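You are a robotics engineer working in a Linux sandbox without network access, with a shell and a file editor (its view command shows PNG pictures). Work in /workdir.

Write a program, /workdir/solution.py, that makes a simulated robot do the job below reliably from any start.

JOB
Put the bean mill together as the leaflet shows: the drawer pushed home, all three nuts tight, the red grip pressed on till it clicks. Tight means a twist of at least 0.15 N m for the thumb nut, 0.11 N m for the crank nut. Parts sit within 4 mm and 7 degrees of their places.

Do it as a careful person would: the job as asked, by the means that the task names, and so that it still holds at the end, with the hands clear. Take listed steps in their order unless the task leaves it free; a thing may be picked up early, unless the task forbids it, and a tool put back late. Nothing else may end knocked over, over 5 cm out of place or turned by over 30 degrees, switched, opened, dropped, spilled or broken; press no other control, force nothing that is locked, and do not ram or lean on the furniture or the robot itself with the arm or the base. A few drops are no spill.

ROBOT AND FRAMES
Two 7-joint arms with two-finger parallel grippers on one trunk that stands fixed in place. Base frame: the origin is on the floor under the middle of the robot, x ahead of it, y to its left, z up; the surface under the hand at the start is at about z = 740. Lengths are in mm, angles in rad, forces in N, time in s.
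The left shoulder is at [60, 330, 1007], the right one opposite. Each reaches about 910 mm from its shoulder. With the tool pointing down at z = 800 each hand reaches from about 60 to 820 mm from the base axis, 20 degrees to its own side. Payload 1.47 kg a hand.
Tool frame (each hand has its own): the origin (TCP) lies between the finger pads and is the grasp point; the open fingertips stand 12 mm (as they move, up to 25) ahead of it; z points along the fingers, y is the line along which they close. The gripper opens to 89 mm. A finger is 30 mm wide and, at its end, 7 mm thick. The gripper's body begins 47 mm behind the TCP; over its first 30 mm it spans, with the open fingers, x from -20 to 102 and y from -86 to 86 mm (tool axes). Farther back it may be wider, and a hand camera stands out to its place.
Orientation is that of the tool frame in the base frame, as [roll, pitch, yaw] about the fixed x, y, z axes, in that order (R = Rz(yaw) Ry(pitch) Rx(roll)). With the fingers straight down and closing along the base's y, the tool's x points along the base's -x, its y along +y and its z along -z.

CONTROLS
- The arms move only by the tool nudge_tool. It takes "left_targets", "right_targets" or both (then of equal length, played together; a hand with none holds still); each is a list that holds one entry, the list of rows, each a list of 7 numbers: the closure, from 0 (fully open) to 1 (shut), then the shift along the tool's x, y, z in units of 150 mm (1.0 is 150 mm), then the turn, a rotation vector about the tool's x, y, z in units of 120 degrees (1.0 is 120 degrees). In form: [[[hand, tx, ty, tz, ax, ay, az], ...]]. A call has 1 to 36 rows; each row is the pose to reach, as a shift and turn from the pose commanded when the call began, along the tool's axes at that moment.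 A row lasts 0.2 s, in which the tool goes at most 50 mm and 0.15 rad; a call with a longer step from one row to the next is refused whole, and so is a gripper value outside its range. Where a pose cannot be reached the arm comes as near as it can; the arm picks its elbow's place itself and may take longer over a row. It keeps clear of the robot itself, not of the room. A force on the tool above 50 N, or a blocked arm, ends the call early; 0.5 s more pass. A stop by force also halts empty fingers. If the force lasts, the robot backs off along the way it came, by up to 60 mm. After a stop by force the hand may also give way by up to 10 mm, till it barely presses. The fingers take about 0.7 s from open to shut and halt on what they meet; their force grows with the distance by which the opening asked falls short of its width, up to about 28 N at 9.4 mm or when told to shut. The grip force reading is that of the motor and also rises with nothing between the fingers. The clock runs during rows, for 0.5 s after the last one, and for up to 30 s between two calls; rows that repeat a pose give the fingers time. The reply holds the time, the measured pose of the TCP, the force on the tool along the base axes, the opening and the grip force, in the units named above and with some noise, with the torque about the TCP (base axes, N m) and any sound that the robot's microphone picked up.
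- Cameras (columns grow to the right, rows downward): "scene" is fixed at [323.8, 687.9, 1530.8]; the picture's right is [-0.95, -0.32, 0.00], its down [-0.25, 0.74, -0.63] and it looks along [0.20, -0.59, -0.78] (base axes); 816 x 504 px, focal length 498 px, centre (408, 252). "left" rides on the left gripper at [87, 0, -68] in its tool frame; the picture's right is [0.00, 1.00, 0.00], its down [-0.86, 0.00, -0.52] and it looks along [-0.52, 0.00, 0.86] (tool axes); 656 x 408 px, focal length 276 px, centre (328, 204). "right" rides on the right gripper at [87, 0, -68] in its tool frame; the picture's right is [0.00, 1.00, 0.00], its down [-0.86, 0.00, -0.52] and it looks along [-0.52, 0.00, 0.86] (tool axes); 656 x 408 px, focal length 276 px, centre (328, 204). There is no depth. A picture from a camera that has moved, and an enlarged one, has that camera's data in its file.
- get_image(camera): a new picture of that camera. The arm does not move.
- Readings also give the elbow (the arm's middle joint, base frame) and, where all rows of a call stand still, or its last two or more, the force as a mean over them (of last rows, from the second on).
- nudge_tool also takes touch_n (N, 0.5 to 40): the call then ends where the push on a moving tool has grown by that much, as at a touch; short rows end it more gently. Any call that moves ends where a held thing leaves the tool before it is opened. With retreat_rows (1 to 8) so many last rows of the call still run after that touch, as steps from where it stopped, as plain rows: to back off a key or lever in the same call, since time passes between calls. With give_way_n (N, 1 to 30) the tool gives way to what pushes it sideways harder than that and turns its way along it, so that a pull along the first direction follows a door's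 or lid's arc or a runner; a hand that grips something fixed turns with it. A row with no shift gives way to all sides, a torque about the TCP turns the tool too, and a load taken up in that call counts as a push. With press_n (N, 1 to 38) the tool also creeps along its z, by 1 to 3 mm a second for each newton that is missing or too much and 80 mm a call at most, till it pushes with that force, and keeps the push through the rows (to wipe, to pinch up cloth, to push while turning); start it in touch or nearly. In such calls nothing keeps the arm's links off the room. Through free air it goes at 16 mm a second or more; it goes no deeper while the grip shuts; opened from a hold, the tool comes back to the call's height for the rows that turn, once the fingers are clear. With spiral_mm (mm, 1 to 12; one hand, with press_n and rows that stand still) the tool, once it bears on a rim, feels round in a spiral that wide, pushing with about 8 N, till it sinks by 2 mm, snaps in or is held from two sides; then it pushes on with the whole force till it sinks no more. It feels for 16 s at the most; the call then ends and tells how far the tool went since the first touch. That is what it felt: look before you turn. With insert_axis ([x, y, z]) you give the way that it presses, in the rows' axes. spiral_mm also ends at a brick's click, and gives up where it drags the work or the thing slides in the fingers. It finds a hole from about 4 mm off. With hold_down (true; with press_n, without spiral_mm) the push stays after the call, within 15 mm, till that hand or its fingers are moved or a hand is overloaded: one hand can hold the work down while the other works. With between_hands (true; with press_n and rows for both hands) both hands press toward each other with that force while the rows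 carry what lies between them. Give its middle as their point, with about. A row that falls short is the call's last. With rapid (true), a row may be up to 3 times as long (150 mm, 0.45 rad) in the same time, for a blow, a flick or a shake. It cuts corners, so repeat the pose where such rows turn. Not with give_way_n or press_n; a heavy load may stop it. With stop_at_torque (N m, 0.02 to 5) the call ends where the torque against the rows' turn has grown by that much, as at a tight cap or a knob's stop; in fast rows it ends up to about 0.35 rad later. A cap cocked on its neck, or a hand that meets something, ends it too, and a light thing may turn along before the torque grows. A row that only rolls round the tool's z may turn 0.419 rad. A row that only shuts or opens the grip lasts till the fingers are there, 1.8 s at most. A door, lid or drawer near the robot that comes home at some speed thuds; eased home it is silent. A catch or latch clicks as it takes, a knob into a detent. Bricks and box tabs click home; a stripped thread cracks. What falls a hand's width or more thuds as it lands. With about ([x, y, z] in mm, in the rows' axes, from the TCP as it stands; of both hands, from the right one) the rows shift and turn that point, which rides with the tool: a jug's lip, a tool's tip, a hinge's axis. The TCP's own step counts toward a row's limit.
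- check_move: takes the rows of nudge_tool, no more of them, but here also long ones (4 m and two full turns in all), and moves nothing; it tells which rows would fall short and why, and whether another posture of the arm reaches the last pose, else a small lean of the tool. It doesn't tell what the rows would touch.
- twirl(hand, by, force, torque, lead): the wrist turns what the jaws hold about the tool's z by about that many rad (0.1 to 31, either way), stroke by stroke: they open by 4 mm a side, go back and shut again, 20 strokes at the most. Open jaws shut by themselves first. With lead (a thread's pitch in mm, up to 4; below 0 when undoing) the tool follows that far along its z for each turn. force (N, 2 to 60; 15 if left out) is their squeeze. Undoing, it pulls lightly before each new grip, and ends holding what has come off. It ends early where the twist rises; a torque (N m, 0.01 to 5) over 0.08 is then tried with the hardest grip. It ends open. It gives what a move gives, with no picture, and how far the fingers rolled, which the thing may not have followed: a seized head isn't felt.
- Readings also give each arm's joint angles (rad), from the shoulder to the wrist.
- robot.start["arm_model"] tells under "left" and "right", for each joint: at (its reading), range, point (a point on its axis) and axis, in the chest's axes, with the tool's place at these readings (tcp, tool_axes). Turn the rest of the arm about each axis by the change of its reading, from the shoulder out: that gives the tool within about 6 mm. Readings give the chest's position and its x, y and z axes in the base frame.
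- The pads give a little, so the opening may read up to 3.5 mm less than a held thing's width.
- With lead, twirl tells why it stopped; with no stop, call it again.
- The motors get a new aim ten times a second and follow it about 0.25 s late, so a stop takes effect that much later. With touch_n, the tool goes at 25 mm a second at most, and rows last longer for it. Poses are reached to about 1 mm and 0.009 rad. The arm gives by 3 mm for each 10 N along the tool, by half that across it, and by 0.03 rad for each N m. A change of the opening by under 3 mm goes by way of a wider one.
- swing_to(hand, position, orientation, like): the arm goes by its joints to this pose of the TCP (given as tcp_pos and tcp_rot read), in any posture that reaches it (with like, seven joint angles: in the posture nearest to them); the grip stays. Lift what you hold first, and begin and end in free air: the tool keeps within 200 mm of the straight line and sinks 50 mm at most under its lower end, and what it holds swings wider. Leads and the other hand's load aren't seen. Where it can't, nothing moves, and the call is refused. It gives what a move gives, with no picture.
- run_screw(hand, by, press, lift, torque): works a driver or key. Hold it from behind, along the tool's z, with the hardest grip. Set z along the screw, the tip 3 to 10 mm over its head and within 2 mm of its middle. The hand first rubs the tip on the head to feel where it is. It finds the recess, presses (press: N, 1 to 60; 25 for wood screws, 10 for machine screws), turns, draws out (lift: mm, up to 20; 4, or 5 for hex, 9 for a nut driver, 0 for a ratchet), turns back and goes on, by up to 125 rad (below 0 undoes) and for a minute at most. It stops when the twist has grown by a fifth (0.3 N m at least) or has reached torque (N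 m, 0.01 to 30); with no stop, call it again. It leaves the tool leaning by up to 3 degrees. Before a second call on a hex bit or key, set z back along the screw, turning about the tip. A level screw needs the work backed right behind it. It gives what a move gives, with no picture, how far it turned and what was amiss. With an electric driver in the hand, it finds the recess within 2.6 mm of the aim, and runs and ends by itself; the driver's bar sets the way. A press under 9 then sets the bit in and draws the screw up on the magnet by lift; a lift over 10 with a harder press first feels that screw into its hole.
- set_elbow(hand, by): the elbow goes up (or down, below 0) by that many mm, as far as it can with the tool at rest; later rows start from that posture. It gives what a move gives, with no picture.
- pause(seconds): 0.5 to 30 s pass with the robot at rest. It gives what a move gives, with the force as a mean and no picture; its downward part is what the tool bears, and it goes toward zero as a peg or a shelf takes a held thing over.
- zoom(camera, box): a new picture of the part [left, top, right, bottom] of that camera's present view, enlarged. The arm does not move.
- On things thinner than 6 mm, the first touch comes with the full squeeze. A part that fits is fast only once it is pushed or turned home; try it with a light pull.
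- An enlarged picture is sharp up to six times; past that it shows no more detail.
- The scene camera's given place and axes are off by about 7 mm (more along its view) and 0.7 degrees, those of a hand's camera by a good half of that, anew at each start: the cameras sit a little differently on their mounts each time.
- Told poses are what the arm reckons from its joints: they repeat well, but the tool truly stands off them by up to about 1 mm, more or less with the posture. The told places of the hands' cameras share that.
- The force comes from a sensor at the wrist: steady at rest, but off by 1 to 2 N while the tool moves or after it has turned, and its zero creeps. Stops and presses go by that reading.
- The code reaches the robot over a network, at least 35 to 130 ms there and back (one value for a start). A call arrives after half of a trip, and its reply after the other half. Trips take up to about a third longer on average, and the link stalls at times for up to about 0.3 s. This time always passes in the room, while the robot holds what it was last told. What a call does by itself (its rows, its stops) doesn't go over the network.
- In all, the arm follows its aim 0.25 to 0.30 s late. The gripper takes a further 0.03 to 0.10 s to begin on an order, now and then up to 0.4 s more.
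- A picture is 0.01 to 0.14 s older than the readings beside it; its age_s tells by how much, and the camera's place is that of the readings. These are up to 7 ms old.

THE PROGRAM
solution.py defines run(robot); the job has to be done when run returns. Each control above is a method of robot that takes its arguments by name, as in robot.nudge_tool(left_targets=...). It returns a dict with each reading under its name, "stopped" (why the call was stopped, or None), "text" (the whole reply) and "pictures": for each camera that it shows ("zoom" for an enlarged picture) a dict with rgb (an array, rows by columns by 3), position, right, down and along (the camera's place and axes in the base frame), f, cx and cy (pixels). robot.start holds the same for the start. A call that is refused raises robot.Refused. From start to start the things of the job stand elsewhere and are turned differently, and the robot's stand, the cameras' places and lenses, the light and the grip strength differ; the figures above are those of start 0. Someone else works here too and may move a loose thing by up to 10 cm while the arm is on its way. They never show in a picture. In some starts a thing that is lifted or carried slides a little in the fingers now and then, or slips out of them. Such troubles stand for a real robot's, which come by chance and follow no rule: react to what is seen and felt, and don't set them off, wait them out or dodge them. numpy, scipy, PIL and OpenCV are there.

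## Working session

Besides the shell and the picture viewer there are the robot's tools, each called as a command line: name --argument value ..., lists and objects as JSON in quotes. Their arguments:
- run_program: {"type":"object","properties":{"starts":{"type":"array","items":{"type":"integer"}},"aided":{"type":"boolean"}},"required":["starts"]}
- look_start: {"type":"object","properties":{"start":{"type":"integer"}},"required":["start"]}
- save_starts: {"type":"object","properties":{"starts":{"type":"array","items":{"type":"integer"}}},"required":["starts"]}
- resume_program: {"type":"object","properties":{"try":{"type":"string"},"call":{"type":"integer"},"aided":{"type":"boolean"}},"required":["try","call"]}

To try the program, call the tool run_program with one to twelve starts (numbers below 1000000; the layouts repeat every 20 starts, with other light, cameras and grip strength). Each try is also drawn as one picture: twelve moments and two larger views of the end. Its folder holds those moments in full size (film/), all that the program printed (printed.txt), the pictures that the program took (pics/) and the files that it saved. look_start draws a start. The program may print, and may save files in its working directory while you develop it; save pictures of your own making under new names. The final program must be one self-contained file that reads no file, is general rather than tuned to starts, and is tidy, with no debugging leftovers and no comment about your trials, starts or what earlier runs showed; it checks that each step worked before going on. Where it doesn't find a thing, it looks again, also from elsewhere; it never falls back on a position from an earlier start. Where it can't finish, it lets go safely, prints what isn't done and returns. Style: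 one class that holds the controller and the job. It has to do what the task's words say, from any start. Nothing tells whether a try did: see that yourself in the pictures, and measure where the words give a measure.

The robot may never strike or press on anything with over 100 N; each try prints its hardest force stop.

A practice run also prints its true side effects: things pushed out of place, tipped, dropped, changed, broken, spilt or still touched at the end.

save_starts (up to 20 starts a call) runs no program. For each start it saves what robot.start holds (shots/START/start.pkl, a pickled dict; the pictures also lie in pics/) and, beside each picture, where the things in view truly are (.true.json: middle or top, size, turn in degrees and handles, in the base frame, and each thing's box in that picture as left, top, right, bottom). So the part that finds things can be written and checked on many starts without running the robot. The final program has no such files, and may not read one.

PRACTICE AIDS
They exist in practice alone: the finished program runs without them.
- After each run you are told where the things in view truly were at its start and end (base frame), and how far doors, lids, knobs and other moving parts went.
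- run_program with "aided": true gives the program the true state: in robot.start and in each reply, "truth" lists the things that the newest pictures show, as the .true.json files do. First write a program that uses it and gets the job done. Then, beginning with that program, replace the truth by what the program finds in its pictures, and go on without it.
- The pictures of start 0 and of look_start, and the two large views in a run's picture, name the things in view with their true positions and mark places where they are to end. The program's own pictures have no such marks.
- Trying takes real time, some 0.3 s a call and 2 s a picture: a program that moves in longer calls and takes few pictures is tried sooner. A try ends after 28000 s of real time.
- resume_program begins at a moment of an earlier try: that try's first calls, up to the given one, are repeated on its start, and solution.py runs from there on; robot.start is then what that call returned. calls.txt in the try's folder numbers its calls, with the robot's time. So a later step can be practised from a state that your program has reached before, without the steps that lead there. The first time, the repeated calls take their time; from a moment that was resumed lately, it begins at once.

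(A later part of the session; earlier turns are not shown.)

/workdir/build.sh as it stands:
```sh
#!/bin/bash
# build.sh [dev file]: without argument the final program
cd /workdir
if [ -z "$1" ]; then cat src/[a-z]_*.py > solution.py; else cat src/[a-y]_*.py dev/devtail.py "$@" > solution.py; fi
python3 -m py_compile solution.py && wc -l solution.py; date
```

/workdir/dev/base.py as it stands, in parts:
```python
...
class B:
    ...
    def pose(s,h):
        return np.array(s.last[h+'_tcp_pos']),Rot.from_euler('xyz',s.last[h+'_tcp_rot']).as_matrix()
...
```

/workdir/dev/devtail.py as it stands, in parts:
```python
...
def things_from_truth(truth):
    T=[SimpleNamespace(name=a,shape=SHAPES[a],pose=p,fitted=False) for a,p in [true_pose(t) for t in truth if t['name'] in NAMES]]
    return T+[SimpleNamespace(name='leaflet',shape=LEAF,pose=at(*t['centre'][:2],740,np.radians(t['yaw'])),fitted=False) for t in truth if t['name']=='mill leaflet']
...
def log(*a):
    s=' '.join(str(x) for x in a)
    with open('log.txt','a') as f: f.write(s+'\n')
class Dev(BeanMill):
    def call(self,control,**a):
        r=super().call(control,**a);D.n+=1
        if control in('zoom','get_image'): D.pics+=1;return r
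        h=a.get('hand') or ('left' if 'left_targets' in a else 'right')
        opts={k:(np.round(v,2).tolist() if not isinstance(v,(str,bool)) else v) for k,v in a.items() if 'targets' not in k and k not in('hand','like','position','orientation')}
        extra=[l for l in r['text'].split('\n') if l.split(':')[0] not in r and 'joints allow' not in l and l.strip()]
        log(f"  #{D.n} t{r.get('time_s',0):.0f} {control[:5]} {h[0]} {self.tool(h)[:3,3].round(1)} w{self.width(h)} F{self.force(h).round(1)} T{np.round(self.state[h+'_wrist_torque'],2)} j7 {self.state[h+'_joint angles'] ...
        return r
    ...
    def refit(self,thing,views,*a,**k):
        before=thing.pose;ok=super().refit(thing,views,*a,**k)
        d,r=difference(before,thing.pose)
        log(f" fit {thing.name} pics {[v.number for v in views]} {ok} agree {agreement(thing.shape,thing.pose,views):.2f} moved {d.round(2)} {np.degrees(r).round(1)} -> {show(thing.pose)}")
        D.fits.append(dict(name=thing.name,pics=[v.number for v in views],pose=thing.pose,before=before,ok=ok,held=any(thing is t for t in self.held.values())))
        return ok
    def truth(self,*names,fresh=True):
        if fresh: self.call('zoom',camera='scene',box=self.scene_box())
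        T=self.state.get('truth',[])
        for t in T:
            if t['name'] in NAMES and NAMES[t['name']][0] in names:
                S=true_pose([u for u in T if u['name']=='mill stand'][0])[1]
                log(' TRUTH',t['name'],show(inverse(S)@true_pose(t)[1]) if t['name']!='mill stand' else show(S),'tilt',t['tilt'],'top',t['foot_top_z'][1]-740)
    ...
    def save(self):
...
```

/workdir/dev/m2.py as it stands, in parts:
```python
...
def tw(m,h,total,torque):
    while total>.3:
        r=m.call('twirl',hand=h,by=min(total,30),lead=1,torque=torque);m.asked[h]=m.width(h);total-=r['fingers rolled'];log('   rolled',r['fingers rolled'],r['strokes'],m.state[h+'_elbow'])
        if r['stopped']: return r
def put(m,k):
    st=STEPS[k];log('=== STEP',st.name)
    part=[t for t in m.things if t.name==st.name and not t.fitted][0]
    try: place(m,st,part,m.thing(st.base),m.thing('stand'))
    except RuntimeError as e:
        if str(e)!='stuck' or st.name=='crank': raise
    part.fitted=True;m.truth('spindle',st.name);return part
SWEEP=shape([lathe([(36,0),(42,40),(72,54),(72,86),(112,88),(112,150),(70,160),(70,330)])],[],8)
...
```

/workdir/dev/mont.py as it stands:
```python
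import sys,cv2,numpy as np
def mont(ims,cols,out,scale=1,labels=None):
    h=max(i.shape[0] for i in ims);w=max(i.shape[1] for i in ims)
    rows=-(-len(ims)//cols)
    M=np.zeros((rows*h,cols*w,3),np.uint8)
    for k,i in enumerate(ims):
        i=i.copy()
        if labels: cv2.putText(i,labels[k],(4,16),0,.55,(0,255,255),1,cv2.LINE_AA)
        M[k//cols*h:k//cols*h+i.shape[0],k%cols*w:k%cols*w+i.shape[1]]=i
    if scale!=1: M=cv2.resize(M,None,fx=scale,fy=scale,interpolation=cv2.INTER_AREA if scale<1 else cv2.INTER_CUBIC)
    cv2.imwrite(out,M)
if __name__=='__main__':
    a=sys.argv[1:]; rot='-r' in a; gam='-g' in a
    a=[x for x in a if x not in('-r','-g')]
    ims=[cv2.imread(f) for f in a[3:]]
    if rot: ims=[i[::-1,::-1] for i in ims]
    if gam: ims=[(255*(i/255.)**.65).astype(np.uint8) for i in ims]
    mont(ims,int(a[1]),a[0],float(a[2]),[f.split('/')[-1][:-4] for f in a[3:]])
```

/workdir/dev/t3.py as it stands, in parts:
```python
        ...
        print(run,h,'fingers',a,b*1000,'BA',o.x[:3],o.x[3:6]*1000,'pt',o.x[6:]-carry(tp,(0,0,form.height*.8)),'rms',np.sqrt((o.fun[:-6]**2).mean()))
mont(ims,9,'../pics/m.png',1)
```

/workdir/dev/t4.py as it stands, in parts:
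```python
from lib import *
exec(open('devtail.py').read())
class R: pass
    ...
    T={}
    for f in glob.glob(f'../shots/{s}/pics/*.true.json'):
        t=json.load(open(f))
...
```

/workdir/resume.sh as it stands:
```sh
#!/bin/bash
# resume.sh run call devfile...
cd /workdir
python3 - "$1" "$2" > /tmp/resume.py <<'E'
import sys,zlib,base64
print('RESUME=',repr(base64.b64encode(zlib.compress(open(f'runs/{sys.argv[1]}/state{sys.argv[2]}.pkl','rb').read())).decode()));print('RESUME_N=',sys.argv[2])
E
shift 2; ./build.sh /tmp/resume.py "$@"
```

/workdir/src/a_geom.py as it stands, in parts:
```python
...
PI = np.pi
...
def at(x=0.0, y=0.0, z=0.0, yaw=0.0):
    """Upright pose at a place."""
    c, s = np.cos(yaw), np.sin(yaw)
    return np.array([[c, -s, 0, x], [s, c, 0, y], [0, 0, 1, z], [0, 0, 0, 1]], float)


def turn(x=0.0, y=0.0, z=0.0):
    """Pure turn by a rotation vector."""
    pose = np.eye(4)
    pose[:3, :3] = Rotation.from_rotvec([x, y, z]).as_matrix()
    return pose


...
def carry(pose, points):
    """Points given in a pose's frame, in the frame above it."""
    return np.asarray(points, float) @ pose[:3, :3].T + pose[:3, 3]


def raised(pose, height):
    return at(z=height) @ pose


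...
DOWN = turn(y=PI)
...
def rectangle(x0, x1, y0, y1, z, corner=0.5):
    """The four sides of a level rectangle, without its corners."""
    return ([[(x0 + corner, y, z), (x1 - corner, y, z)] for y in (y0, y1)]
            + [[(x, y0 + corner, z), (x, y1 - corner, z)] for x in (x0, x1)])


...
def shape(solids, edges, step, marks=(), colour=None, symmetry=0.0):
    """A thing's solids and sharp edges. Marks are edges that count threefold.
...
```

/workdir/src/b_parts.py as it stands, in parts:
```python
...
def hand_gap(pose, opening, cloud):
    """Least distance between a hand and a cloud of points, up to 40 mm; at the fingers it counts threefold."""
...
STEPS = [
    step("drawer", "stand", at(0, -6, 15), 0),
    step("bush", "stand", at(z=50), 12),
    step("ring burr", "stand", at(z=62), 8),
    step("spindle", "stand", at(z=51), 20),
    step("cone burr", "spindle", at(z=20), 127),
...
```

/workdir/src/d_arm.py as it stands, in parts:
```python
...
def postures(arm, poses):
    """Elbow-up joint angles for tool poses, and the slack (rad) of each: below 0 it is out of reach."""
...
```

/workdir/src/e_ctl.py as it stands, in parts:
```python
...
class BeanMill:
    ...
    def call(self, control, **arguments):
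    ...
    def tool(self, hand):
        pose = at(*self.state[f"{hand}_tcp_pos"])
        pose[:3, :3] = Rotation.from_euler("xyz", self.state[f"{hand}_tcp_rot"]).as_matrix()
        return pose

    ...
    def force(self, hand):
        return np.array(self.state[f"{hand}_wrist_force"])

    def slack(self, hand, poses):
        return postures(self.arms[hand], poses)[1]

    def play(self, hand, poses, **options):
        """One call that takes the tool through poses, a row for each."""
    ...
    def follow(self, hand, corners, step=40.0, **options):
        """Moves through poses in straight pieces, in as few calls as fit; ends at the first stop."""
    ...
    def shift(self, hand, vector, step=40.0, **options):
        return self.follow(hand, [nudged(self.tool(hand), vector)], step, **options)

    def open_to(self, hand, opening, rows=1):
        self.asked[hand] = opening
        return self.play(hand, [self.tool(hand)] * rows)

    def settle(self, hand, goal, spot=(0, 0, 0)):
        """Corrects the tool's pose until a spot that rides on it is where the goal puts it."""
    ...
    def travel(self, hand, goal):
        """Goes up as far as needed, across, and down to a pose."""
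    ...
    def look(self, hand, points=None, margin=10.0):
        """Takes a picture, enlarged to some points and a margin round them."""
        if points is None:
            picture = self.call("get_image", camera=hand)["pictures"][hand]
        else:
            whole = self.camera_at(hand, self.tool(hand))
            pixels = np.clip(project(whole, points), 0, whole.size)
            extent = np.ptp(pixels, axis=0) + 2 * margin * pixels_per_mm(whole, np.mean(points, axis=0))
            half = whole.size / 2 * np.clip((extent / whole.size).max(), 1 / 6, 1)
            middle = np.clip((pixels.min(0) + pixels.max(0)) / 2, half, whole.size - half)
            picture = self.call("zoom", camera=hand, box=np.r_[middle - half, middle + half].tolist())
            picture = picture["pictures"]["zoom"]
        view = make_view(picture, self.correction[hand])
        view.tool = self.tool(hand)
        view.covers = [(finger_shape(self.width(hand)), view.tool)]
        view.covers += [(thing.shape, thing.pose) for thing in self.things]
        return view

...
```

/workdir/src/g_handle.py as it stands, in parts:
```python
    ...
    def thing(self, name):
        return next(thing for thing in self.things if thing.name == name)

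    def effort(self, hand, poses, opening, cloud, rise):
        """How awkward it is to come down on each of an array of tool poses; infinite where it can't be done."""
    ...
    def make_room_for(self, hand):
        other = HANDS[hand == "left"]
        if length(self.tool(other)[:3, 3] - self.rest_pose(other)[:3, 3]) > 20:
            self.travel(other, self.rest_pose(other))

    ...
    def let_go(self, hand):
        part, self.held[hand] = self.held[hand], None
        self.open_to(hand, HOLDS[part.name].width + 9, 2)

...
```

```bash
cd /workdir; grep -v -E "nudge . .*j7 -?[0-9.]+ +$" $(ls -d runs/013*)/log.txt | cut -c1-210
```

```text
  #265 t447 twirl r [450.1 121.1 922.3] w39.1 F[-0.1 -0.2  0.2] T[ 0.02 -0.02 -0.01] j7 2.6 {'by': 30, 'lead': 1, 'torque': 0.25}  
   rolled 19.199 7 [176.9, -192.0, 1243.2]
  #266 t506 twirl r [450.  121.2 920. ] w39.1 F[-0.1 -0.7  0. ] T[ 0.09 -0.04  0.  ] j7 2.8 {'by': 17.8, 'lead': 1, 'torque': 0.25}  
   rolled 15.882 6 [172.0, -188.0, 1242.8]
  #267 t527 twirl r [450.  121.6 919.8] w39.1 F[-0.1 -0.3 -0.1] T[ 0.04 -0.03 -0.01] j7 2.6 {'by': 1.92, 'lead': 1, 'torque': 0.25}  
   rolled 1.92 2 [173.8, -190.0, 1243.9]
 TRUTH bearing bridge [ -0.6   0.2 140. ] yaw 180.0 lean 0.0 tilt 0 top 170.0
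 TRUTH thumb nut [-68.3  -0.4 150. ] yaw -155.0 lean 0.0 tilt 0 top 165.0
 TRUTH thumb nut [312.8 -40.8   0. ] yaw 20.0 lean 0.0 tilt 0 top 15.0
=== STEP thumb nut
plan right 0.9831926075849786 [ 0.  0. 29.] yaw 75.0 lean 180.0
 fit thumb nut pics [2] True agree 0.50 moved [-0.1   0.26  0.  ] [0. 0. 0.] -> [ 461.9 -260.7  740. ] yaw -62.0 lean 0.0
  #273 t536 nudge r [ 462.  -260.7  769.9] w41.0 F[ 0.2  0.2 -0.1] T[-0.03  0.02  0.  ] j7 -0.2 {'touch_n': 6}  
 fit thumb nut pics [3] True agree 0.60 moved [0.05 0.53 0.09] [ 0.1 -0.1  0. ] -> [ 461.9 -260.1  740.1] yaw -62.0 lean 0.1
 fit thumb nut pics [5] True agree 0.64 moved [0.05 1.29 0.12] [-0.   0.1  0. ] -> [466.2 -10.6 912.4] yaw 22.3 lean 0.2
 fit stand pics [4, 6] True agree 0.69 moved [ 0.32  1.   -0.29] [0.  0.  0.1] -> [457.4  57.  739.1] yaw -82.6 lean 0.0
  #287 t553 nudge r [467.  -12.1 926.1] w25.8 F[ 1.2 -1.  -0.4] T[ 0.03 -0.01  0.  ] j7 -1.1 {'touch_n': 4} stopped in row 10 (right hand): the force on the tool changed by as much as was asked; the commanded p
LEFT 8.298237601953474 [ 0.  -0.8  8.3] yaw 0.3 lean 0.4
 TRUTH mill spindle [ 0.4  0.  51. ] yaw -1.0 lean 0.0 tilt 0 top 198.0
 TRUTH thumb nut [-68.2   0.6 150. ] yaw -155.0 lean 0.0 tilt 0 top 165.0
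 TRUTH thumb nut [ 68.   -0.4 156. ] yaw 105.0 lean 0.0 tilt 1 top 172.0
SAVED 289
 TRUTH mill spindle [ 0.4  0.  51. ] yaw -1.0 lean 0.0 tilt 0 top 198.0
 TRUTH thumb nut [-68.2   0.6 150. ] yaw -155.0 lean 0.0 tilt 0 top 165.0
 TRUTH thumb nut [ 68.   -0.4 156. ] yaw 105.0 lean 0.0 tilt 1 top 172.0
  #291 t616 twirl r [467.5 -13.6 924.7] w38.8 F[ 0.2 -0.6  0.8] T[ 0.06  0.01 -0.01] j7 2.8 {'by': 30, 'lead': 1, 'torque': 0.25}  
   rolled 19.548 7 [144.8, -263.3, 1284.2]
  #292 t676 twirl r [467.  -13.8 922.1] w39.9 F[ 0.  -0.7  0.3] T[ 0.1  -0.01  0.  ] j7 2.6 {'by': 30, 'lead': 1, 'torque': 0.25}  
   rolled 15.533 6 [146.9, -266.9, 1285.0]
  #293 t721 twirl r [467.  -13.6 920.9] w39.5 F[-0.4  1.2 -1.3] T[-0.12 -0.03 -0.02] j7 0.2 {'by': 24.92, 'lead': 1, 'torque': 0.25} the twist at the wrist rose to the torque asked for 
   rolled 7.645 5 [154.1, -274.9, 1284.0]
 TRUTH mill stand [457.9  54.2 740. ] yaw -83.0 lean 0.0 tilt 0 top 166.0
 TRUTH bearing bridge [  0.2   0.  140. ] yaw 180.0 lean 0.0 tilt 0 top 170.0
 TRUTH thumb nut [-68.4  -0.6 150. ] yaw -154.0 lean 0.0 tilt 0 top 165.0
 TRUTH thumb nut [ 67.8   0.8 150. ] yaw 173.0 lean 0.0 tilt 0 top 165.0
  #298 t741 twirl r [449.7 121.4 919.5] w39.5 F[-0.5  0.5 -1.2] T[-0.03 -0.05 -0.02] j7 0.4 {'by': 8, 'lead': 1, 'torque': 0.25} the twist at the wrist rose to the torque asked for 
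   rolled 0.716 2 [200.9, -215.2, 1243.1]
 TRUTH mill stand [457.9  54.2 740. ] yaw -83.0 lean 0.0 tilt 0 top 166.0
 TRUTH bearing bridge [  0.2   0.  140. ] yaw 180.0 lean 0.0 tilt 0 top 170.0
 TRUTH thumb nut [-68.4  -0.6 150. ] yaw 174.0 lean 0.0 tilt 0 top 165.0
 TRUTH thumb nut [ 67.8   0.8 150. ] yaw 173.0 lean 0.0 tilt 0 top 165.0
=== STEP crank
plan right 1.3749555776417381 [30.  -0.  26.6] yaw -0.0 lean 180.0
 fit crank pics [13] True agree 0.67 moved [-0.14  0.83  0.  ] [0.  0.  0.6] -> [ 354.1 -119.   740. ] yaw 6.6 lean 0.0
  #304 t748 nudge r [ 383.5 -116.2  767.8] w29.6 F[0.1 0.1 0.2] T[-0.01  0.    0.  ] j7 0.5 {'touch_n': 6}  
 fit crank pics [14] True agree 0.63 moved [-0.53  0.58 -0.07] [ 0.2 -0.1  0.2] -> [ 353.5 -118.4  739.9] yaw 6.8 lean 0.2
 fit crank pics [16] True agree 0.55 moved [-1.42 -0.41 -0.02] [-0.1  0.1 -0.4] -> [455.6  56.3 945.2] yaw -82.6 lean 0.3
 fit spindle pics [15, 17] True agree 0.54 moved [ 0.75 -2.64  0.06] [ 0.4 -0.1 -1.6] -> [458.6  54.1 790.1] yaw -83.7 lean 0.5
  #323 t770 nudge r [461.8  22.3 955.9] w14.8 F[-0.1 -0.2 -0.9] T[ 0.04 -0.02  0.  ] j7 2.2 {'touch_n': 4}  
  #324 t772 nudge r [461.6  23.  944.5] w14.8 F[ 0.   0.3 -0.9] T[-0.04  0.    0.  ] j7 2.2 {'touch_n': 4}  
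  #325 t774 nudge r [462.4  23.6 938.4] w14.8 F[ 0.   0.3 -0.2] T[-0.04  0.01  0.  ] j7 2.2 {'touch_n': 4} stopped in row 11 (right hand): the force on the tool changed by as much as was asked; the commanded po
LEFT 0.10196455094967405 [-0.4  0.3  0.1] yaw 0.1 lean 0.1
 fit crank pics [19] True agree 0.59 moved [-0.09 -0.18  0.84] [0.  0.  0.7] -> [457.9  53.  912.4] yaw -83.0 lean 0.0
 TRUTH mill spindle [ 0.2  0.  51. ] yaw 0.0 lean 0.0 tilt 0 top 198.0
 TRUTH mill crank [  0.6   0.5 165. ] yaw 0.0 lean 0.0 tilt 5 top 197.0
SAVED 329
=== STEP crank nut
plan right 2.0666379537131294 [ 0.   0.  30.1] yaw 45.0 lean 180.0
 fit crank nut pics [21] True agree 0.57 moved [-1.2   1.35  0.  ] [0. 0. 0.] -> [ 635.8 -212.7  740. ] yaw 46.0 lean 0.0
  #334 t790 nudge r [ 635.2 -212.   770.1] w38.0 F[-0.3  0.1 -0.3] T[-0.02 -0.05  0.  ] j7 -1.2 {'touch_n': 6}  
 fit crank nut pics [22] True agree 0.58 moved [-0.46  0.19 -0.  ] [0.1 0.1 0. ] -> [ 635.5 -212.5  740. ] yaw 46.0 lean 0.2
 fit crank nut pics [24] True agree 0.44 moved [-0.94 -0.35  0.04] [ 0. -0. -0.] -> [457.2  53.1 943.8] yaw 6.4 lean 0.3
 fit spindle pics [23, 25] True agree 0.25 moved [ 0.02  2.89 -0.1 ] [ 0.3  0.  -0. ] -> [458.6  57.  790. ] yaw -83.8 lean 0.8
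  #352 t810 nudge r [459.5  55.1 960.3] w22.8 F[ 1.6 -1.   1.8] T[-0.03 -0.03  0.02] j7 0.0 {'touch_n': 4}  
  #353 t812 nudge r [459.4  55.5 960.3] w22.8 F[ 0.6 -0.3  0.8] T[-0.01 -0.12  0.01] j7 0.0 {'touch_n': 4} stopped in row 4 (right hand): the force on the tool changed by as much as was asked; the commanded pos
LEFT 6.671926039980349 [0.  0.3 6.7] yaw -0.3 lean 0.4
 TRUTH mill spindle [-0.8  0.2 51. ] yaw 0.0 lean 0.0 tilt 0 top 198.0
 TRUTH crank nut [  0.2   0.  190. ] yaw 89.0 lean 0.0 tilt 0 top 207.0
SAVED 355
 TRUTH mill spindle [-0.8  0.2 51. ] yaw 0.0 lean 0.0 tilt 0 top 198.0
 TRUTH crank nut [  0.2   0.  190. ] yaw 89.0 lean 0.0 tilt 0 top 207.0
  #357 t830 twirl r [457.7  54.4 959.5] w35.0 F[-0.2 -0.1 -0.2] T[ 0.02 -0.03 -0.01] j7 1.8 {'by': 5, 'lead': 1, 'torque': 0.18}  
   rolled 4.992 3 [169.1, -253.0, 1273.0]
 TRUTH mill crank [  0.1  -0.4 163. ] yaw -37.0 lean 0.0 tilt 7 top 198.0
 TRUTH crank nut [  0.2   0.  189. ] yaw 162.0 lean 0.0 tilt 0 top 206.0
SAVED 359
  #360 t877 twirl r [457.7  53.8 958.2] w35.0 F[-0.3  0.1 -0.1] T[-0.01 -0.03 -0.01] j7 1.2 {'by': 12, 'lead': 1, 'torque': 0.18}  
   rolled 12.008 5 [163.9, -252.2, 1274.9]
 TRUTH mill crank [ -0.3  -0.6 164. ] yaw -166.0 lean 0.0 tilt 6 top 198.0
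 TRUTH crank nut [  0.2   0.  188. ] yaw -166.0 lean 0.0 tilt 0 top 205.0
```

```bash
cd /workdir && cat > dev/m3.py <<'EOF'
def main(m,resumed):
    h=m.hand;N=m.held[h];m.held[h]=None;N.fitted=True;S=m.thing('stand');C=m.thing('crank')
    m.open_to(h,36,2);m.shift(h,(0,0,60))
    g,h='right','left'
    axis=S.pose@at(z=189)
    cloud=np.vstack([m.cloud(),carry(axis,SWEEP.cloud)])
    P=np.array([S.pose@at(yaw=-a)@at(76,0,173,yaw)@DOWN@turn(y=t)@at(z=-20) for a in (.4,) for yaw in np.arange(24)*PI/12 for t in(-1.2,-1.0,-.8,.8,1.,1.2)])
    c=m.effort(g,P,4,cloud,60);log('feasible',np.isfinite(c).sum(),np.sort(c)[:5]);stop=P[c.argmin()];log(stop,postures(m.arms[g],[stop]))
    m.asked[g]=4;m.travel(g,stop);log(m.state[g+'_joint angles'],m.state[g+'_elbow'])
    m.asked[h]=38
    yaw=np.arctan2(*(N.pose[:2,3]-m.arms[h].points[0,:2])[::-1])+PI
    T=lambda:at(*N.pose[:3,3],yaw)@at(z=30.1)@DOWN
    m.travel(h,raised(T(),45));m.refit(N,[m.look(h,carry(N.pose,N.shape.cloud))],(3,3,0,0,0,0),6)
    m.follow(h,[T()],5,touch_n=5);m.settle(h,T());m.truth('crank')
    tw(m,h,60,.18);m.truth('crank','crank nut','stand');m.call('get_image',camera='scene')
    log(m.force(g))
    tw(m,h,4,.18);m.truth('crank','crank nut','stand')
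    m.shift(h,(0,0,60));m.make_room_for(g);m.shift(g,(0,0,70))
    m.refit(C,[],(0,0,0,0,0,0));C.pose=at(*S.pose[:2,3],912.5,np.radians([t for t in m.state['truth'] if t['name']=='mill crank'][0]['yaw']))
    G=put(m,12);h=m.hand
    m.save()
    for f in(8,14,20,26,32):
        r=m.play(h,[m.tool(h)]*10,press_n=f);m.truth('grip','crank');log(r['text'][-300:].replace('\n','|') if 'click' in r['text'] else '',[k for k in r if not k.startswith(('left','right'))])
        if 'click' in r['text']: break
    m.look(h,carry(G.pose,G.shape.cloud),20)
    m.shift(h,(0,0,12),1,touch_n=f+4);m.truth('grip','crank')
    m.let_go(h);m.shift(h,(0,0,60));m.truth('grip','crank','stand')
    seat=lambda y,z=0:S.pose@STEPS[0].seat@at(0,y,z)
    push=lambda y,z:seat(y-62-16,z+8)@at(yaw=-PI/2)@DOWN@at(z=-25)
    m.save()
    push=lambda y,z:seat(y-62-6,z+10)@at(yaw=0)@DOWN@turn(x=0)@at(z=-25)
    push=lambda y,z:seat(y-62-12,z+16)@at(yaw=-PI/2)@DOWN@turn(y=.9)@at(z=-25)
    log('gap',hand_gap(push(0,0),8,m.cloud([m.thing('drawer')])),m.slack(h,[push(-15,0)]))
    m.asked[h]=8;m.travel(h,push(-25,0))
    for f in(4,5,5,5):
        m.follow(h,[push(15,0)],1,touch_n=f);m.truth('drawer','stand')
    m.follow(h,[push(-25,0)])
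EOF
./resume.sh 013_start12 355 dev/m1.py dev/m2.py dev/m3.py; tail -3 runs/013_start12/calls.txt
```

```text
1094 solution.py
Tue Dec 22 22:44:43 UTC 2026
359 830.0 s zoom
360 877.3 s twirl
361 877.4 s zoom
```

resume_program --try "013_start12" --call 355 --aided true

```text
start 12: the program ran to its end; ended at 1080 s after 70 calls; force stops 0; side effects: none; picture: runs/014_start12/film.png
truly, at the start (base frame, mm): mill stand middle [449.0, 53.0, 823.0], turned -83.0 degrees; meal drawer middle [392.0, 282.0, 756.0], turned -167.0 degrees; bearing bush middle [313.0, -30.0, 750.0], turned 151.0 degrees; mill spindle middle [536.0, -122.0, 817.0], turned -86.0 degrees; cone burr middle [537.0, 291.0, 754.0], turned 146.0 degrees; ring burr middle [582.0, 59.0, 753.0], turned -89.0 degrees; feed auger middle [370.0, 382.0, 756.0], turned -46.0 degrees; bean hopper middle [637.0, 389.0, 769.0], turned 103.0 degrees; bearing bridge middle [350.0, -265.0, 755.0], turned -59.0 degrees; mill crank middle [391.0, -116.0, 752.0], turned 6.0 degrees; thumb nut middle [543.0, -256.0, 747.0], turned 10.0 degrees; thumb nut middle [462.0, -261.0, 747.0], turned -62.0 degrees; crank nut middle [637.0, -214.0, 748.0], turned 46.0 degrees; crank grip middle [261.0, -77.0, 757.0], turned 96.0 degrees; spindle block middle [537.0, -146.0, 752.0], turned -86.0 degrees; mill leaflet middle [727.0, 50.0, 873.0], turned -90.0 degrees
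truly, at the end (base frame, mm): mill stand middle [448.0, 53.0, 823.0], turned -83.0 degrees; meal drawer middle [442.0, 53.0, 771.0], turned -84.0 degrees; mill spindle middle [458.0, 54.0, 865.0], turned -92.0 degrees; ring burr middle [459.0, 55.0, 815.0], turned -82.0 degrees; feed auger middle [458.0, 54.0, 855.0], turned -93.0 degrees; bean hopper middle [459.0, 54.0, 851.0], turned 54.0 degrees; bearing bridge middle [458.0, 54.0, 895.0], turned 97.0 degrees; mill crank middle [461.0, 17.0, 923.0], turned -86.0 degrees; thumb nut middle [449.0, 122.0, 897.0], turned 91.0 degrees; thumb nut middle [467.0, -13.0, 897.0], turned 91.0 degrees; crank nut middle [458.0, 53.0, 932.0], turned -103.0 degrees; crank grip middle [463.0, -22.0, 934.0], turned 99.0 degrees; spindle block middle [537.0, -146.0, 752.0], turned -86.0 degrees; chilli dish middle [303.0, 490.0, 750.0], turned 90.0 degrees; sauce pot lid middle [303.0, 564.0, 745.0], turned 90.0 degrees; parcel tin middle [418.0, 580.0, 758.0], turned -91.0 degrees
```

```bash
cd /workdir; grep -v -E "nudge . .*j7 -?[0-9.]+ +$" $(ls -d runs/014*)/log.txt | cut -c1-210
```

```text
feasible 12 [0.52 0.59 0.84 0.89 0.93]
[[ -0.18  -0.86   0.47 427.67]
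 [ -0.31   0.51   0.8  -32.25]
 [ -0.93   0.    -0.36 919.34]
 [  0.     0.     0.     1.  ]] (array([[ 0.53, -0.15,  0.  ,  2.67,  2.35,  0.69,  0.19]]), array([0.34]))
[-0.002, -0.176, 0.534, 2.677, 2.347, 0.752, 0.527] [53.0, -303.2, 1303.0]
 fit crank nut pics [1] True agree 0.46 moved [-0.08 -2.03  0.  ] [0. 0. 0.] -> [457.9  53.5 930.1] yaw 5.9 lean 0.4
  #362 t832 nudge l [458.3  53.9 960.2] w38.0 F[ 0.1 -0.1  0.2] T[0.01 0.   0.01] j7 0.0 {'touch_n': 5}  
 TRUTH mill crank [  0.6   0.5 165. ] yaw 0.0 lean 0.0 tilt 5 top 197.0
  #368 t899 twirl l [458.8  54.6 957.5] w35.0 F[-1.5 -0.2 -1.6] T[ 0.04 -0.08  0.05] j7 -3.0 {'by': 30, 'lead': 1, 'torque': 0.18}  
   rolled 19.024 7 [120.0, 297.1, 1297.0]
  #369 t967 twirl l [459.   55.  954.7] w35.0 F[-1.2 -0.5 -1.4] T[ 0.08 -0.06  0.05] j7 -2.7 {'by': 30, 'lead': 1, 'torque': 0.18}  
   rolled 18.5 7 [120.0, 296.0, 1295.9]
  #370 t991 twirl l [459.5  54.9 954. ] w35.0 F[-0.5 -0.2 -0.4] T[ 0.05 -0.02  0.03] j7 -1.4 {'by': 22.48, 'lead': 1, 'torque': 0.18} the twist at the wrist rose to the torque asked for 
   rolled 2.007 3 [120.1, 296.0, 1297.0]
 TRUTH mill stand [457.9  54.2 740. ] yaw -83.0 lean 0.0 tilt 0 top 166.0
 TRUTH mill crank [  0.4   1.4 171. ] yaw -6.0 lean 0.0 tilt 1 top 196.0
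 TRUTH crank nut [  1.3   0.9 184. ] yaw -17.0 lean 0.0 tilt 1 top 201.0
[-1.8  0.6  3. ]
  #373 t1004 twirl l [459.3  55.2 954. ] w35.7 F[-0.9 -0.3 -0.6] T[ 0.05 -0.06  0.04] j7 -1.8 {'by': 4, 'lead': 1, 'torque': 0.18} the twist at the wrist rose to the torque asked for 
   rolled 0.192 2 [120.1, 296.0, 1295.8]
 TRUTH mill stand [457.9  54.2 740. ] yaw -83.0 lean 0.0 tilt 0 top 166.0
 TRUTH mill crank [  0.3   0.4 171. ] yaw -6.0 lean 0.0 tilt 1 top 196.0
 TRUTH crank nut [  1.3   0.9 184. ] yaw -23.0 lean 0.0 tilt 1 top 201.0
 fit crank pics [] False agree 0.00 moved [0. 0. 0.] [0. 0. 0.] -> [457.9  53.  912.4] yaw -83.0 lean 0.0
=== STEP grip
plan right 0.7191575910062475 [ 0.  -0.  37.1] yaw -60.0 lean 180.0
 fit grip pics [6] True agree 0.55 moved [0.53 1.2  0.  ] [0. 0. 0.] -> [261.5 -75.8 740. ] yaw 96.0 lean 0.0
  #382 t1025 nudge r [262.8 -75.3 777.5] w40.7 F[-0.2 -0.3 -0.4] T[ 0.04 -0.03  0.01] j7 0.2 {'touch_n': 6}  
 fit grip pics [7] True agree 0.42 moved [-0.9   0.61  0.01] [ 0.   0.1 -0. ] -> [260.7 -75.2 740. ] yaw 96.0 lean 0.1
 fit grip pics [9] True agree 0.48 moved [0.31 0.12 0.25] [ 0.1 -0.1  0. ] -> [459.4 -20.7 943.6] yaw 106.0 lean 0.3
 fit crank pics [8, 10] True agree 0.53 moved [ 1.77 -0.09 -0.26] [0. 0. 0.] -> [459.2  57.  912.2] yaw -89.0 lean 0.0
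  #394 t1037 nudge r [460.8 -21.7 966.2] w24.7 F[0.2 0.2 0.1] T[-0.02  0.02  0.01] j7 -0.1 {'touch_n': 4}  
  #395 t1038 nudge r [460.6 -21.7 961.8] w24.7 F[ 0.  -0.1  0.1] T[ 0.01  0.01 -0.01] j7 -0.1 {'touch_n': 4}  
  #396 t1041 nudge r [461.9 -21.8 954.9] w24.7 F[ 0.3 -0.3  0.3] T[ 0.03  0.   -0.01] j7 -0.1 {'touch_n': 4} stopped in row 11 (right hand): the force on the tool changed by as much as was asked; the commanded 
LEFT -0.6827744851224224 [-0.1 -0.7 -0.7] yaw -0.0 lean 0.4
 TRUTH mill spindle [ 0.3  1.  51. ] yaw -11.0 lean 0.0 tilt 1 top 198.0
 TRUTH crank grip [ 76.   -6.2 177. ] yaw -171.0 lean 0.0 tilt 1 top 212.0
SAVED 398
 TRUTH mill spindle [ 0.3  1.  51. ] yaw -11.0 lean 0.0 tilt 1 top 198.0
 TRUTH crank grip [ 76.   -6.2 177. ] yaw -171.0 lean 0.0 tilt 1 top 212.0
SAVED 399
  #400 t1044 nudge r [462.6 -22.2 954.5] w24.7 F[-0.2 -2.8  7.5] T[-0.01  0.07  0.03] j7 -0.1 {'press_n': 8}  
 TRUTH mill crank [  0.3   0.7 171. ] yaw -5.0 lean 0.0 tilt 1 top 196.0
 TRUTH crank grip [ 77.1  -5.4 177. ] yaw -171.0 lean 0.0 tilt 1 top 212.0
 ['stopped', 'text', 'time_s', 'chest position', 'chest axes', 'truth', 'pictures']
  #402 t1047 nudge r [463.7 -21.9 951.9] w24.7 F[-0.6 -3.3 12.8] T[-0.01  0.05  0.04] j7 -0.1 {'press_n': 14}  
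 TRUTH mill crank [  0.4   1.1 171. ] yaw -4.0 lean 0.0 tilt 1 top 196.0
 TRUTH crank grip [ 77.3  -4.4 177. ] yaw -175.0 lean 0.0 tilt 1 top 212.0
 ['stopped', 'text', 'time_s', 'chest position', 'chest axes', 'truth', 'pictures']
  #404 t1050 nudge r [465.  -21.7 948.3] w24.3 F[-0.2 -3.9 19.1] T[-0.05  0.08  0.03] j7 -0.1 {'press_n': 20}  
 TRUTH mill crank [  1.4   0.3 170. ] yaw -3.0 lean 0.0 tilt 1 top 196.0
 TRUTH crank grip [ 77.3  -4.4 176. ] yaw -176.0 lean 0.0 tilt 1 top 211.0
 ['stopped', 'text', 'time_s', 'chest position', 'chest axes', 'truth', 'pictures']
  #406 t1052 nudge r [466.2 -21.4 941.6] w24.3 F[-0.4 -5.3 25.6] T[-0.02  0.25  0.1 ] j7 -0.1 {'press_n': 26}  
 TRUTH mill crank [  1.4   0.3 170. ] yaw -3.0 lean 0.0 tilt 1 top 196.0
 TRUTH crank grip [ 77.4  -3.4 176. ] yaw -177.0 lean 0.0 tilt 1 top 211.0
 ['stopped', 'text', 'time_s', 'chest position', 'chest axes', 'truth', 'pictures']
  #408 t1055 nudge r [466.9 -21.2 941.4] w24.3 F[-1.5 -7.1 31.6] T[-0.01  0.31  0.17] j7 -0.1 {'press_n': 32}  
 TRUTH mill crank [  1.5   0.7 170. ] yaw -2.0 lean 0.0 tilt 1 top 196.0
 TRUTH crank grip [ 77.5  -2.4 176. ] yaw -177.0 lean 0.0 tilt 1 top 211.0
 ['stopped', 'text', 'time_s', 'chest position', 'chest axes', 'truth', 'pictures']
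  #411 t1058 nudge r [465.6 -21.2 941.9] w24.3 F[ 2.3 -1.9 13.9] T[ 0.12  0.01 -0.11] j7 -0.1 {'touch_n': 36}  
 TRUTH mill crank [  1.4   0.3 170. ] yaw -3.0 lean 0.0 tilt 1 top 196.0
 TRUTH crank grip [ 77.4  -3.4 176. ] yaw -178.0 lean 0.0 tilt 1 top 211.0
 TRUTH mill stand [457.9  54.2 740. ] yaw -83.0 lean 0.0 tilt 0 top 166.0
 TRUTH mill crank [  0.4   0.5 171. ] yaw -3.0 lean 0.0 tilt 1 top 196.0
 TRUTH crank grip [ 76.4  -3.3 177. ] yaw -178.0 lean 0.0 tilt 1 top 212.0
SAVED 415
gap 40.0 [-0.13]
  #417 t1074 nudge r [365.1  44.4 786.4] w8.4 F[-0.5 -0.6  0.5] T[ 0.01 -0.08  0.  ] j7 2.5 {'touch_n': 4} stopped in row 35 (right hand): the force on the tool changed by as much as was asked; the commanded po
 TRUTH mill stand [457.9  54.2 740. ] yaw -83.0 lean 0.0 tilt 0 top 166.0
 TRUTH meal drawer [ 0.4 -6.6 15. ] yaw -1.0 lean 0.0 tilt 0 top 47.0
  #419 t1076 nudge r [365.   44.9 786.6] w8.0 F[-0.5 -0.3  1. ] T[ 0.   -0.03 -0.02] j7 2.5 {'touch_n': 5} stopped in row 5 (right hand): the force on the tool changed by as much as was asked; the commanded pos
 TRUTH mill stand [457.9  54.2 740. ] yaw -83.0 lean 0.0 tilt 0 top 166.0
 TRUTH meal drawer [-0.6 -6.5 15. ] yaw -1.0 lean 0.0 tilt 0 top 47.0
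  #421 t1078 nudge r [365.2  45.1 786.4] w8.4 F[ 0.1 -0.6  1.2] T[-0.01  0.04 -0.01] j7 2.5 {'touch_n': 5} stopped in row 4 (right hand): the force on the tool changed by as much as was asked; the commanded pos
 TRUTH mill stand [457.9  54.2 740. ] yaw -83.0 lean 0.0 tilt 0 top 166.0
 TRUTH meal drawer [-0.6 -6.5 15. ] yaw -1.0 lean 0.0 tilt 0 top 47.0
  #423 t1079 nudge r [364.9  45.4 786.3] w8.4 F[-0.7 -0.4  1. ] T[-0.03 -0.05 -0.05] j7 2.5 {'touch_n': 5} stopped in row 5 (right hand): the force on the tool changed by as much as was asked; the commanded pos
 TRUTH mill stand [457.9  54.2 740. ] yaw -83.0 lean 0.0 tilt 0 top 166.0
 TRUTH meal drawer [-0.6 -6.5 15. ] yaw -1.0 lean 0.0 tilt 0 top 47.0
```

```bash
cd /workdir && grep -E "#39[3-6] |#41[0-3] |#35[6-9] " runs/014_start12/log.txt; grep -il -E "click|sound|thud" runs/01*/log.txt; ls runs/014_start12/pics/*.png | tail -32 | tr '\n' ' ' | sed 's/runs.014_start12.pics.//g'
```

```text
  #356 t813 nudge r [459.1  54.7 960.2] w36.1 F[-0.3 -0.1  0.2] T[ 0.01 -0.04 -0.01] j7 0.0   
  #357 t814 nudge r [ 459.2   55.1 1019.4] w36.1 F[-0.2  0.7 -0.4] T[-0.11 -0.05  0.  ] j7 0.0   
  #358 t821 nudge r [ 435.4  -11.8 1020.5] w4.2 F[-1.   0.7  0.8] T[-0.16 -0.13 -0.09] j7 1.2   
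  #359 t824 nudge r [427.5 -31.8 919.3] w4.2 F[-2.2  0.4  3. ] T[-0.46  0.04 -0.26] j7 0.5   
  #394 t1037 nudge r [460.8 -21.7 966.2] w24.7 F[0.2 0.2 0.1] T[-0.02  0.02  0.01] j7 -0.1 {'touch_n': 4}  
  #395 t1038 nudge r [460.6 -21.7 961.8] w24.7 F[ 0.  -0.1  0.1] T[ 0.01  0.01 -0.01] j7 -0.1 {'touch_n': 4}  
  #396 t1041 nudge r [461.9 -21.8 954.9] w24.7 F[ 0.3 -0.3  0.3] T[ 0.03  0.   -0.01] j7 -0.1 {'touch_n': 4} stopped in row 11 (right hand): the force on the tool changed by as much as was asked; the commanded pose now lies on the row's line, as far along as the tool got 
  #411 t1058 nudge r [465.6 -21.2 941.9] w24.3 F[ 2.3 -1.9 13.9] T[ 0.12  0.01 -0.11] j7 -0.1 {'touch_n': 36}  
  #413 t1060 nudge r [465.4 -21.2 942. ] w33.8 F[-0.2 -0.1 -0.4] T[ 0.02 -0.04 -0.01] j7 -0.1   
404_zoom.png 410_zoom.png 416_zoom.png 422_zoom.png 423_scene.png 425_zoom.png 431_zoom.png 436_zoom.png 439_zoom.png 441_zoom.png 442_zoom.png 444_zoom.png 448_zoom.png 449_zoom.png 450_zoom.png 453_zoom.png 455_zoom.png 457_zoom.png 459_zoom.png 461_zoom.png 462_zoom.png 464_zoom.png 467_zoom.png 470_zoom.png 472_zoom.png 474_zoom.png 476_zoom.png 
```

```bash
cd /workdir/runs/014_start12/pics && python3 ../../../dev/mont.py -g /workdir/pics/m.png 3 .75 410_zoom.png 422_zoom.png 423_scene.png 444_zoom.png 448_zoom.png 467_zoom.png
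```

```text
(no output)
```

View /workdir/pics/m.png

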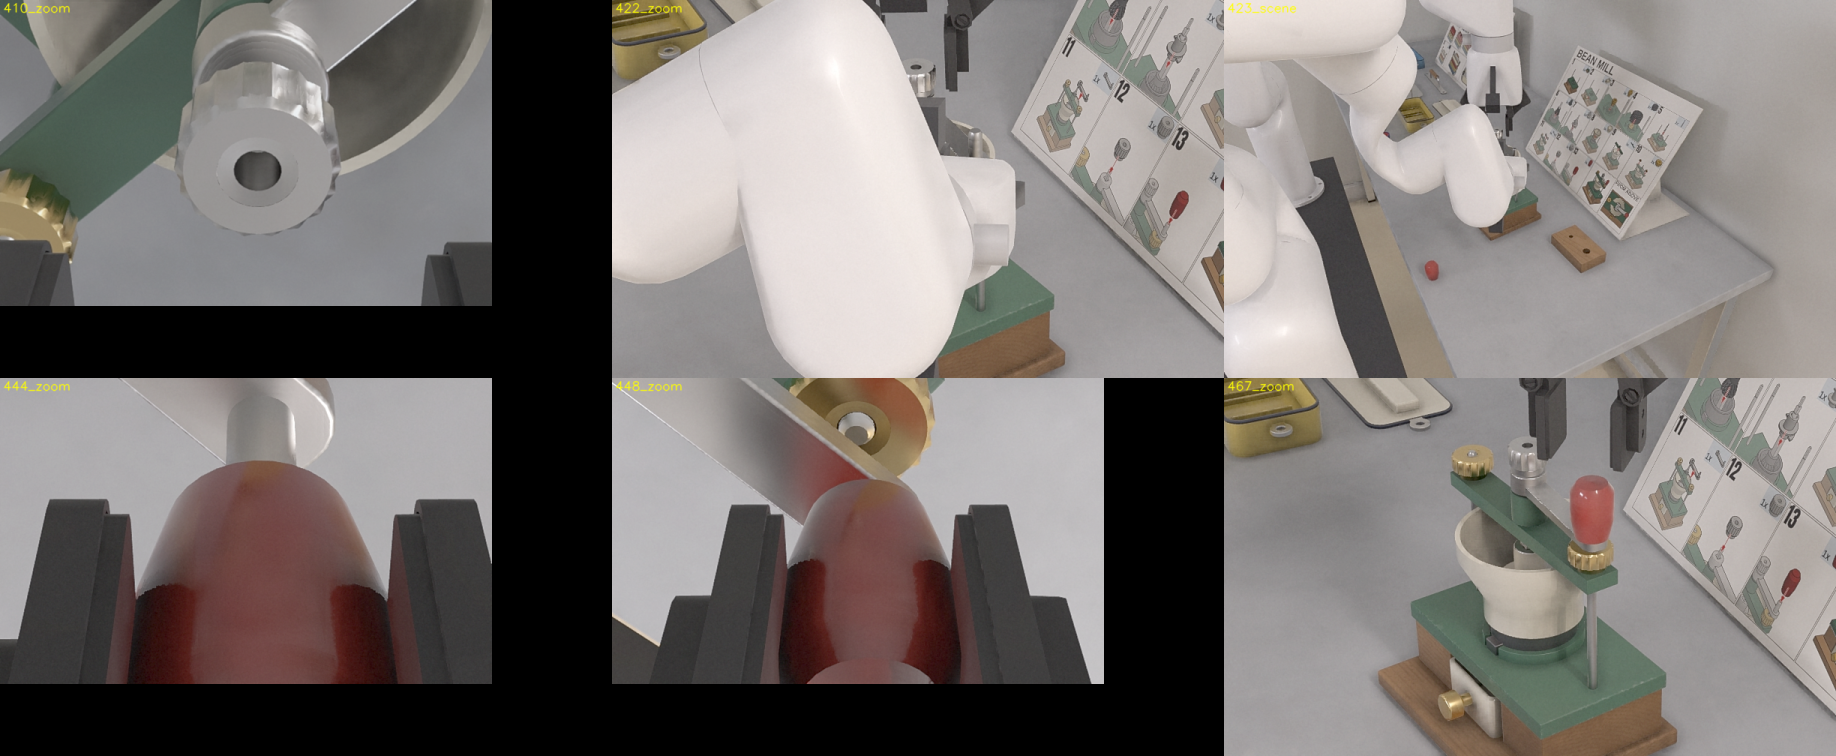

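```bash
cd /workdir
python3 - <<'EOF'
p='dev/devtail.py';s=open(p).read()
s=s.replace("if l.split(':')[0] not in r and 'joints allow' not in l and l.strip()]","if not l.startswith(('left','right','chest','time_s','stopped')) and l.strip()]")
s=s.replace("r['stopped'] or '',' | '","(r['stopped'] or '').replace('the force on the tool changed by as much as was asked','TOUCH').split('; the commanded')[0],' | '")
open(p,'w').write(s)
EOF
cat > dev/t5.py <<'EOF'
from lib import *
exec(open('devtail.py').read())
ims=[]
for s in range(20):
    T={}
    for f in glob.glob(f'../shots/{s}/pics/*.true.json'):
        t=json.load(open(f))
        for x in (t if isinstance(t,list) else t['things']): T[(x['name'],tuple(x['centre']))]=x
    th=things_from_truth(list(T.values()));S=th[[t.name for t in th].index('stand')].pose
    im=np.full((300,380,3),255,np.uint8);px=lambda P:np.c_[200-P[:,1]/2.8,340-P[:,0]/2.8].astype(int)
    for t in th:
        for u,v in px(carry(t.pose,t.shape.cloud)): cv2.circle(im,(int(u),int(v)),0,{'stand':(0,150,0),'block':(0,80,160),'drawer':(200,0,200)}.get(t.name,(60,60,60)))
    cv2.polylines(im,[px(carry(S,[(-30,-47,0),(-30,-136,0),(-10,-136,0),(-10,-155,0),(10,-155,0),(10,-136,0),(30,-136,0),(30,-47,0)]))],False,(0,0,255))
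    for y in(-330,330): 
        for r in(255,715): cv2.circle(im,tuple(map(int,px(np.array([[60,y,0]]))[0])),int(r/2.8),(255,200,150))
    cv2.putText(im,str(s),(5,20),0,.7,(0,0,0));cv2.rectangle(im,(0,0),(379,299),(0,0,0));ims.append(im)
mont(ims,5,'../pics/m.png')
EOF
cd dev; python3 t5.py
```

```text
(no output)
```

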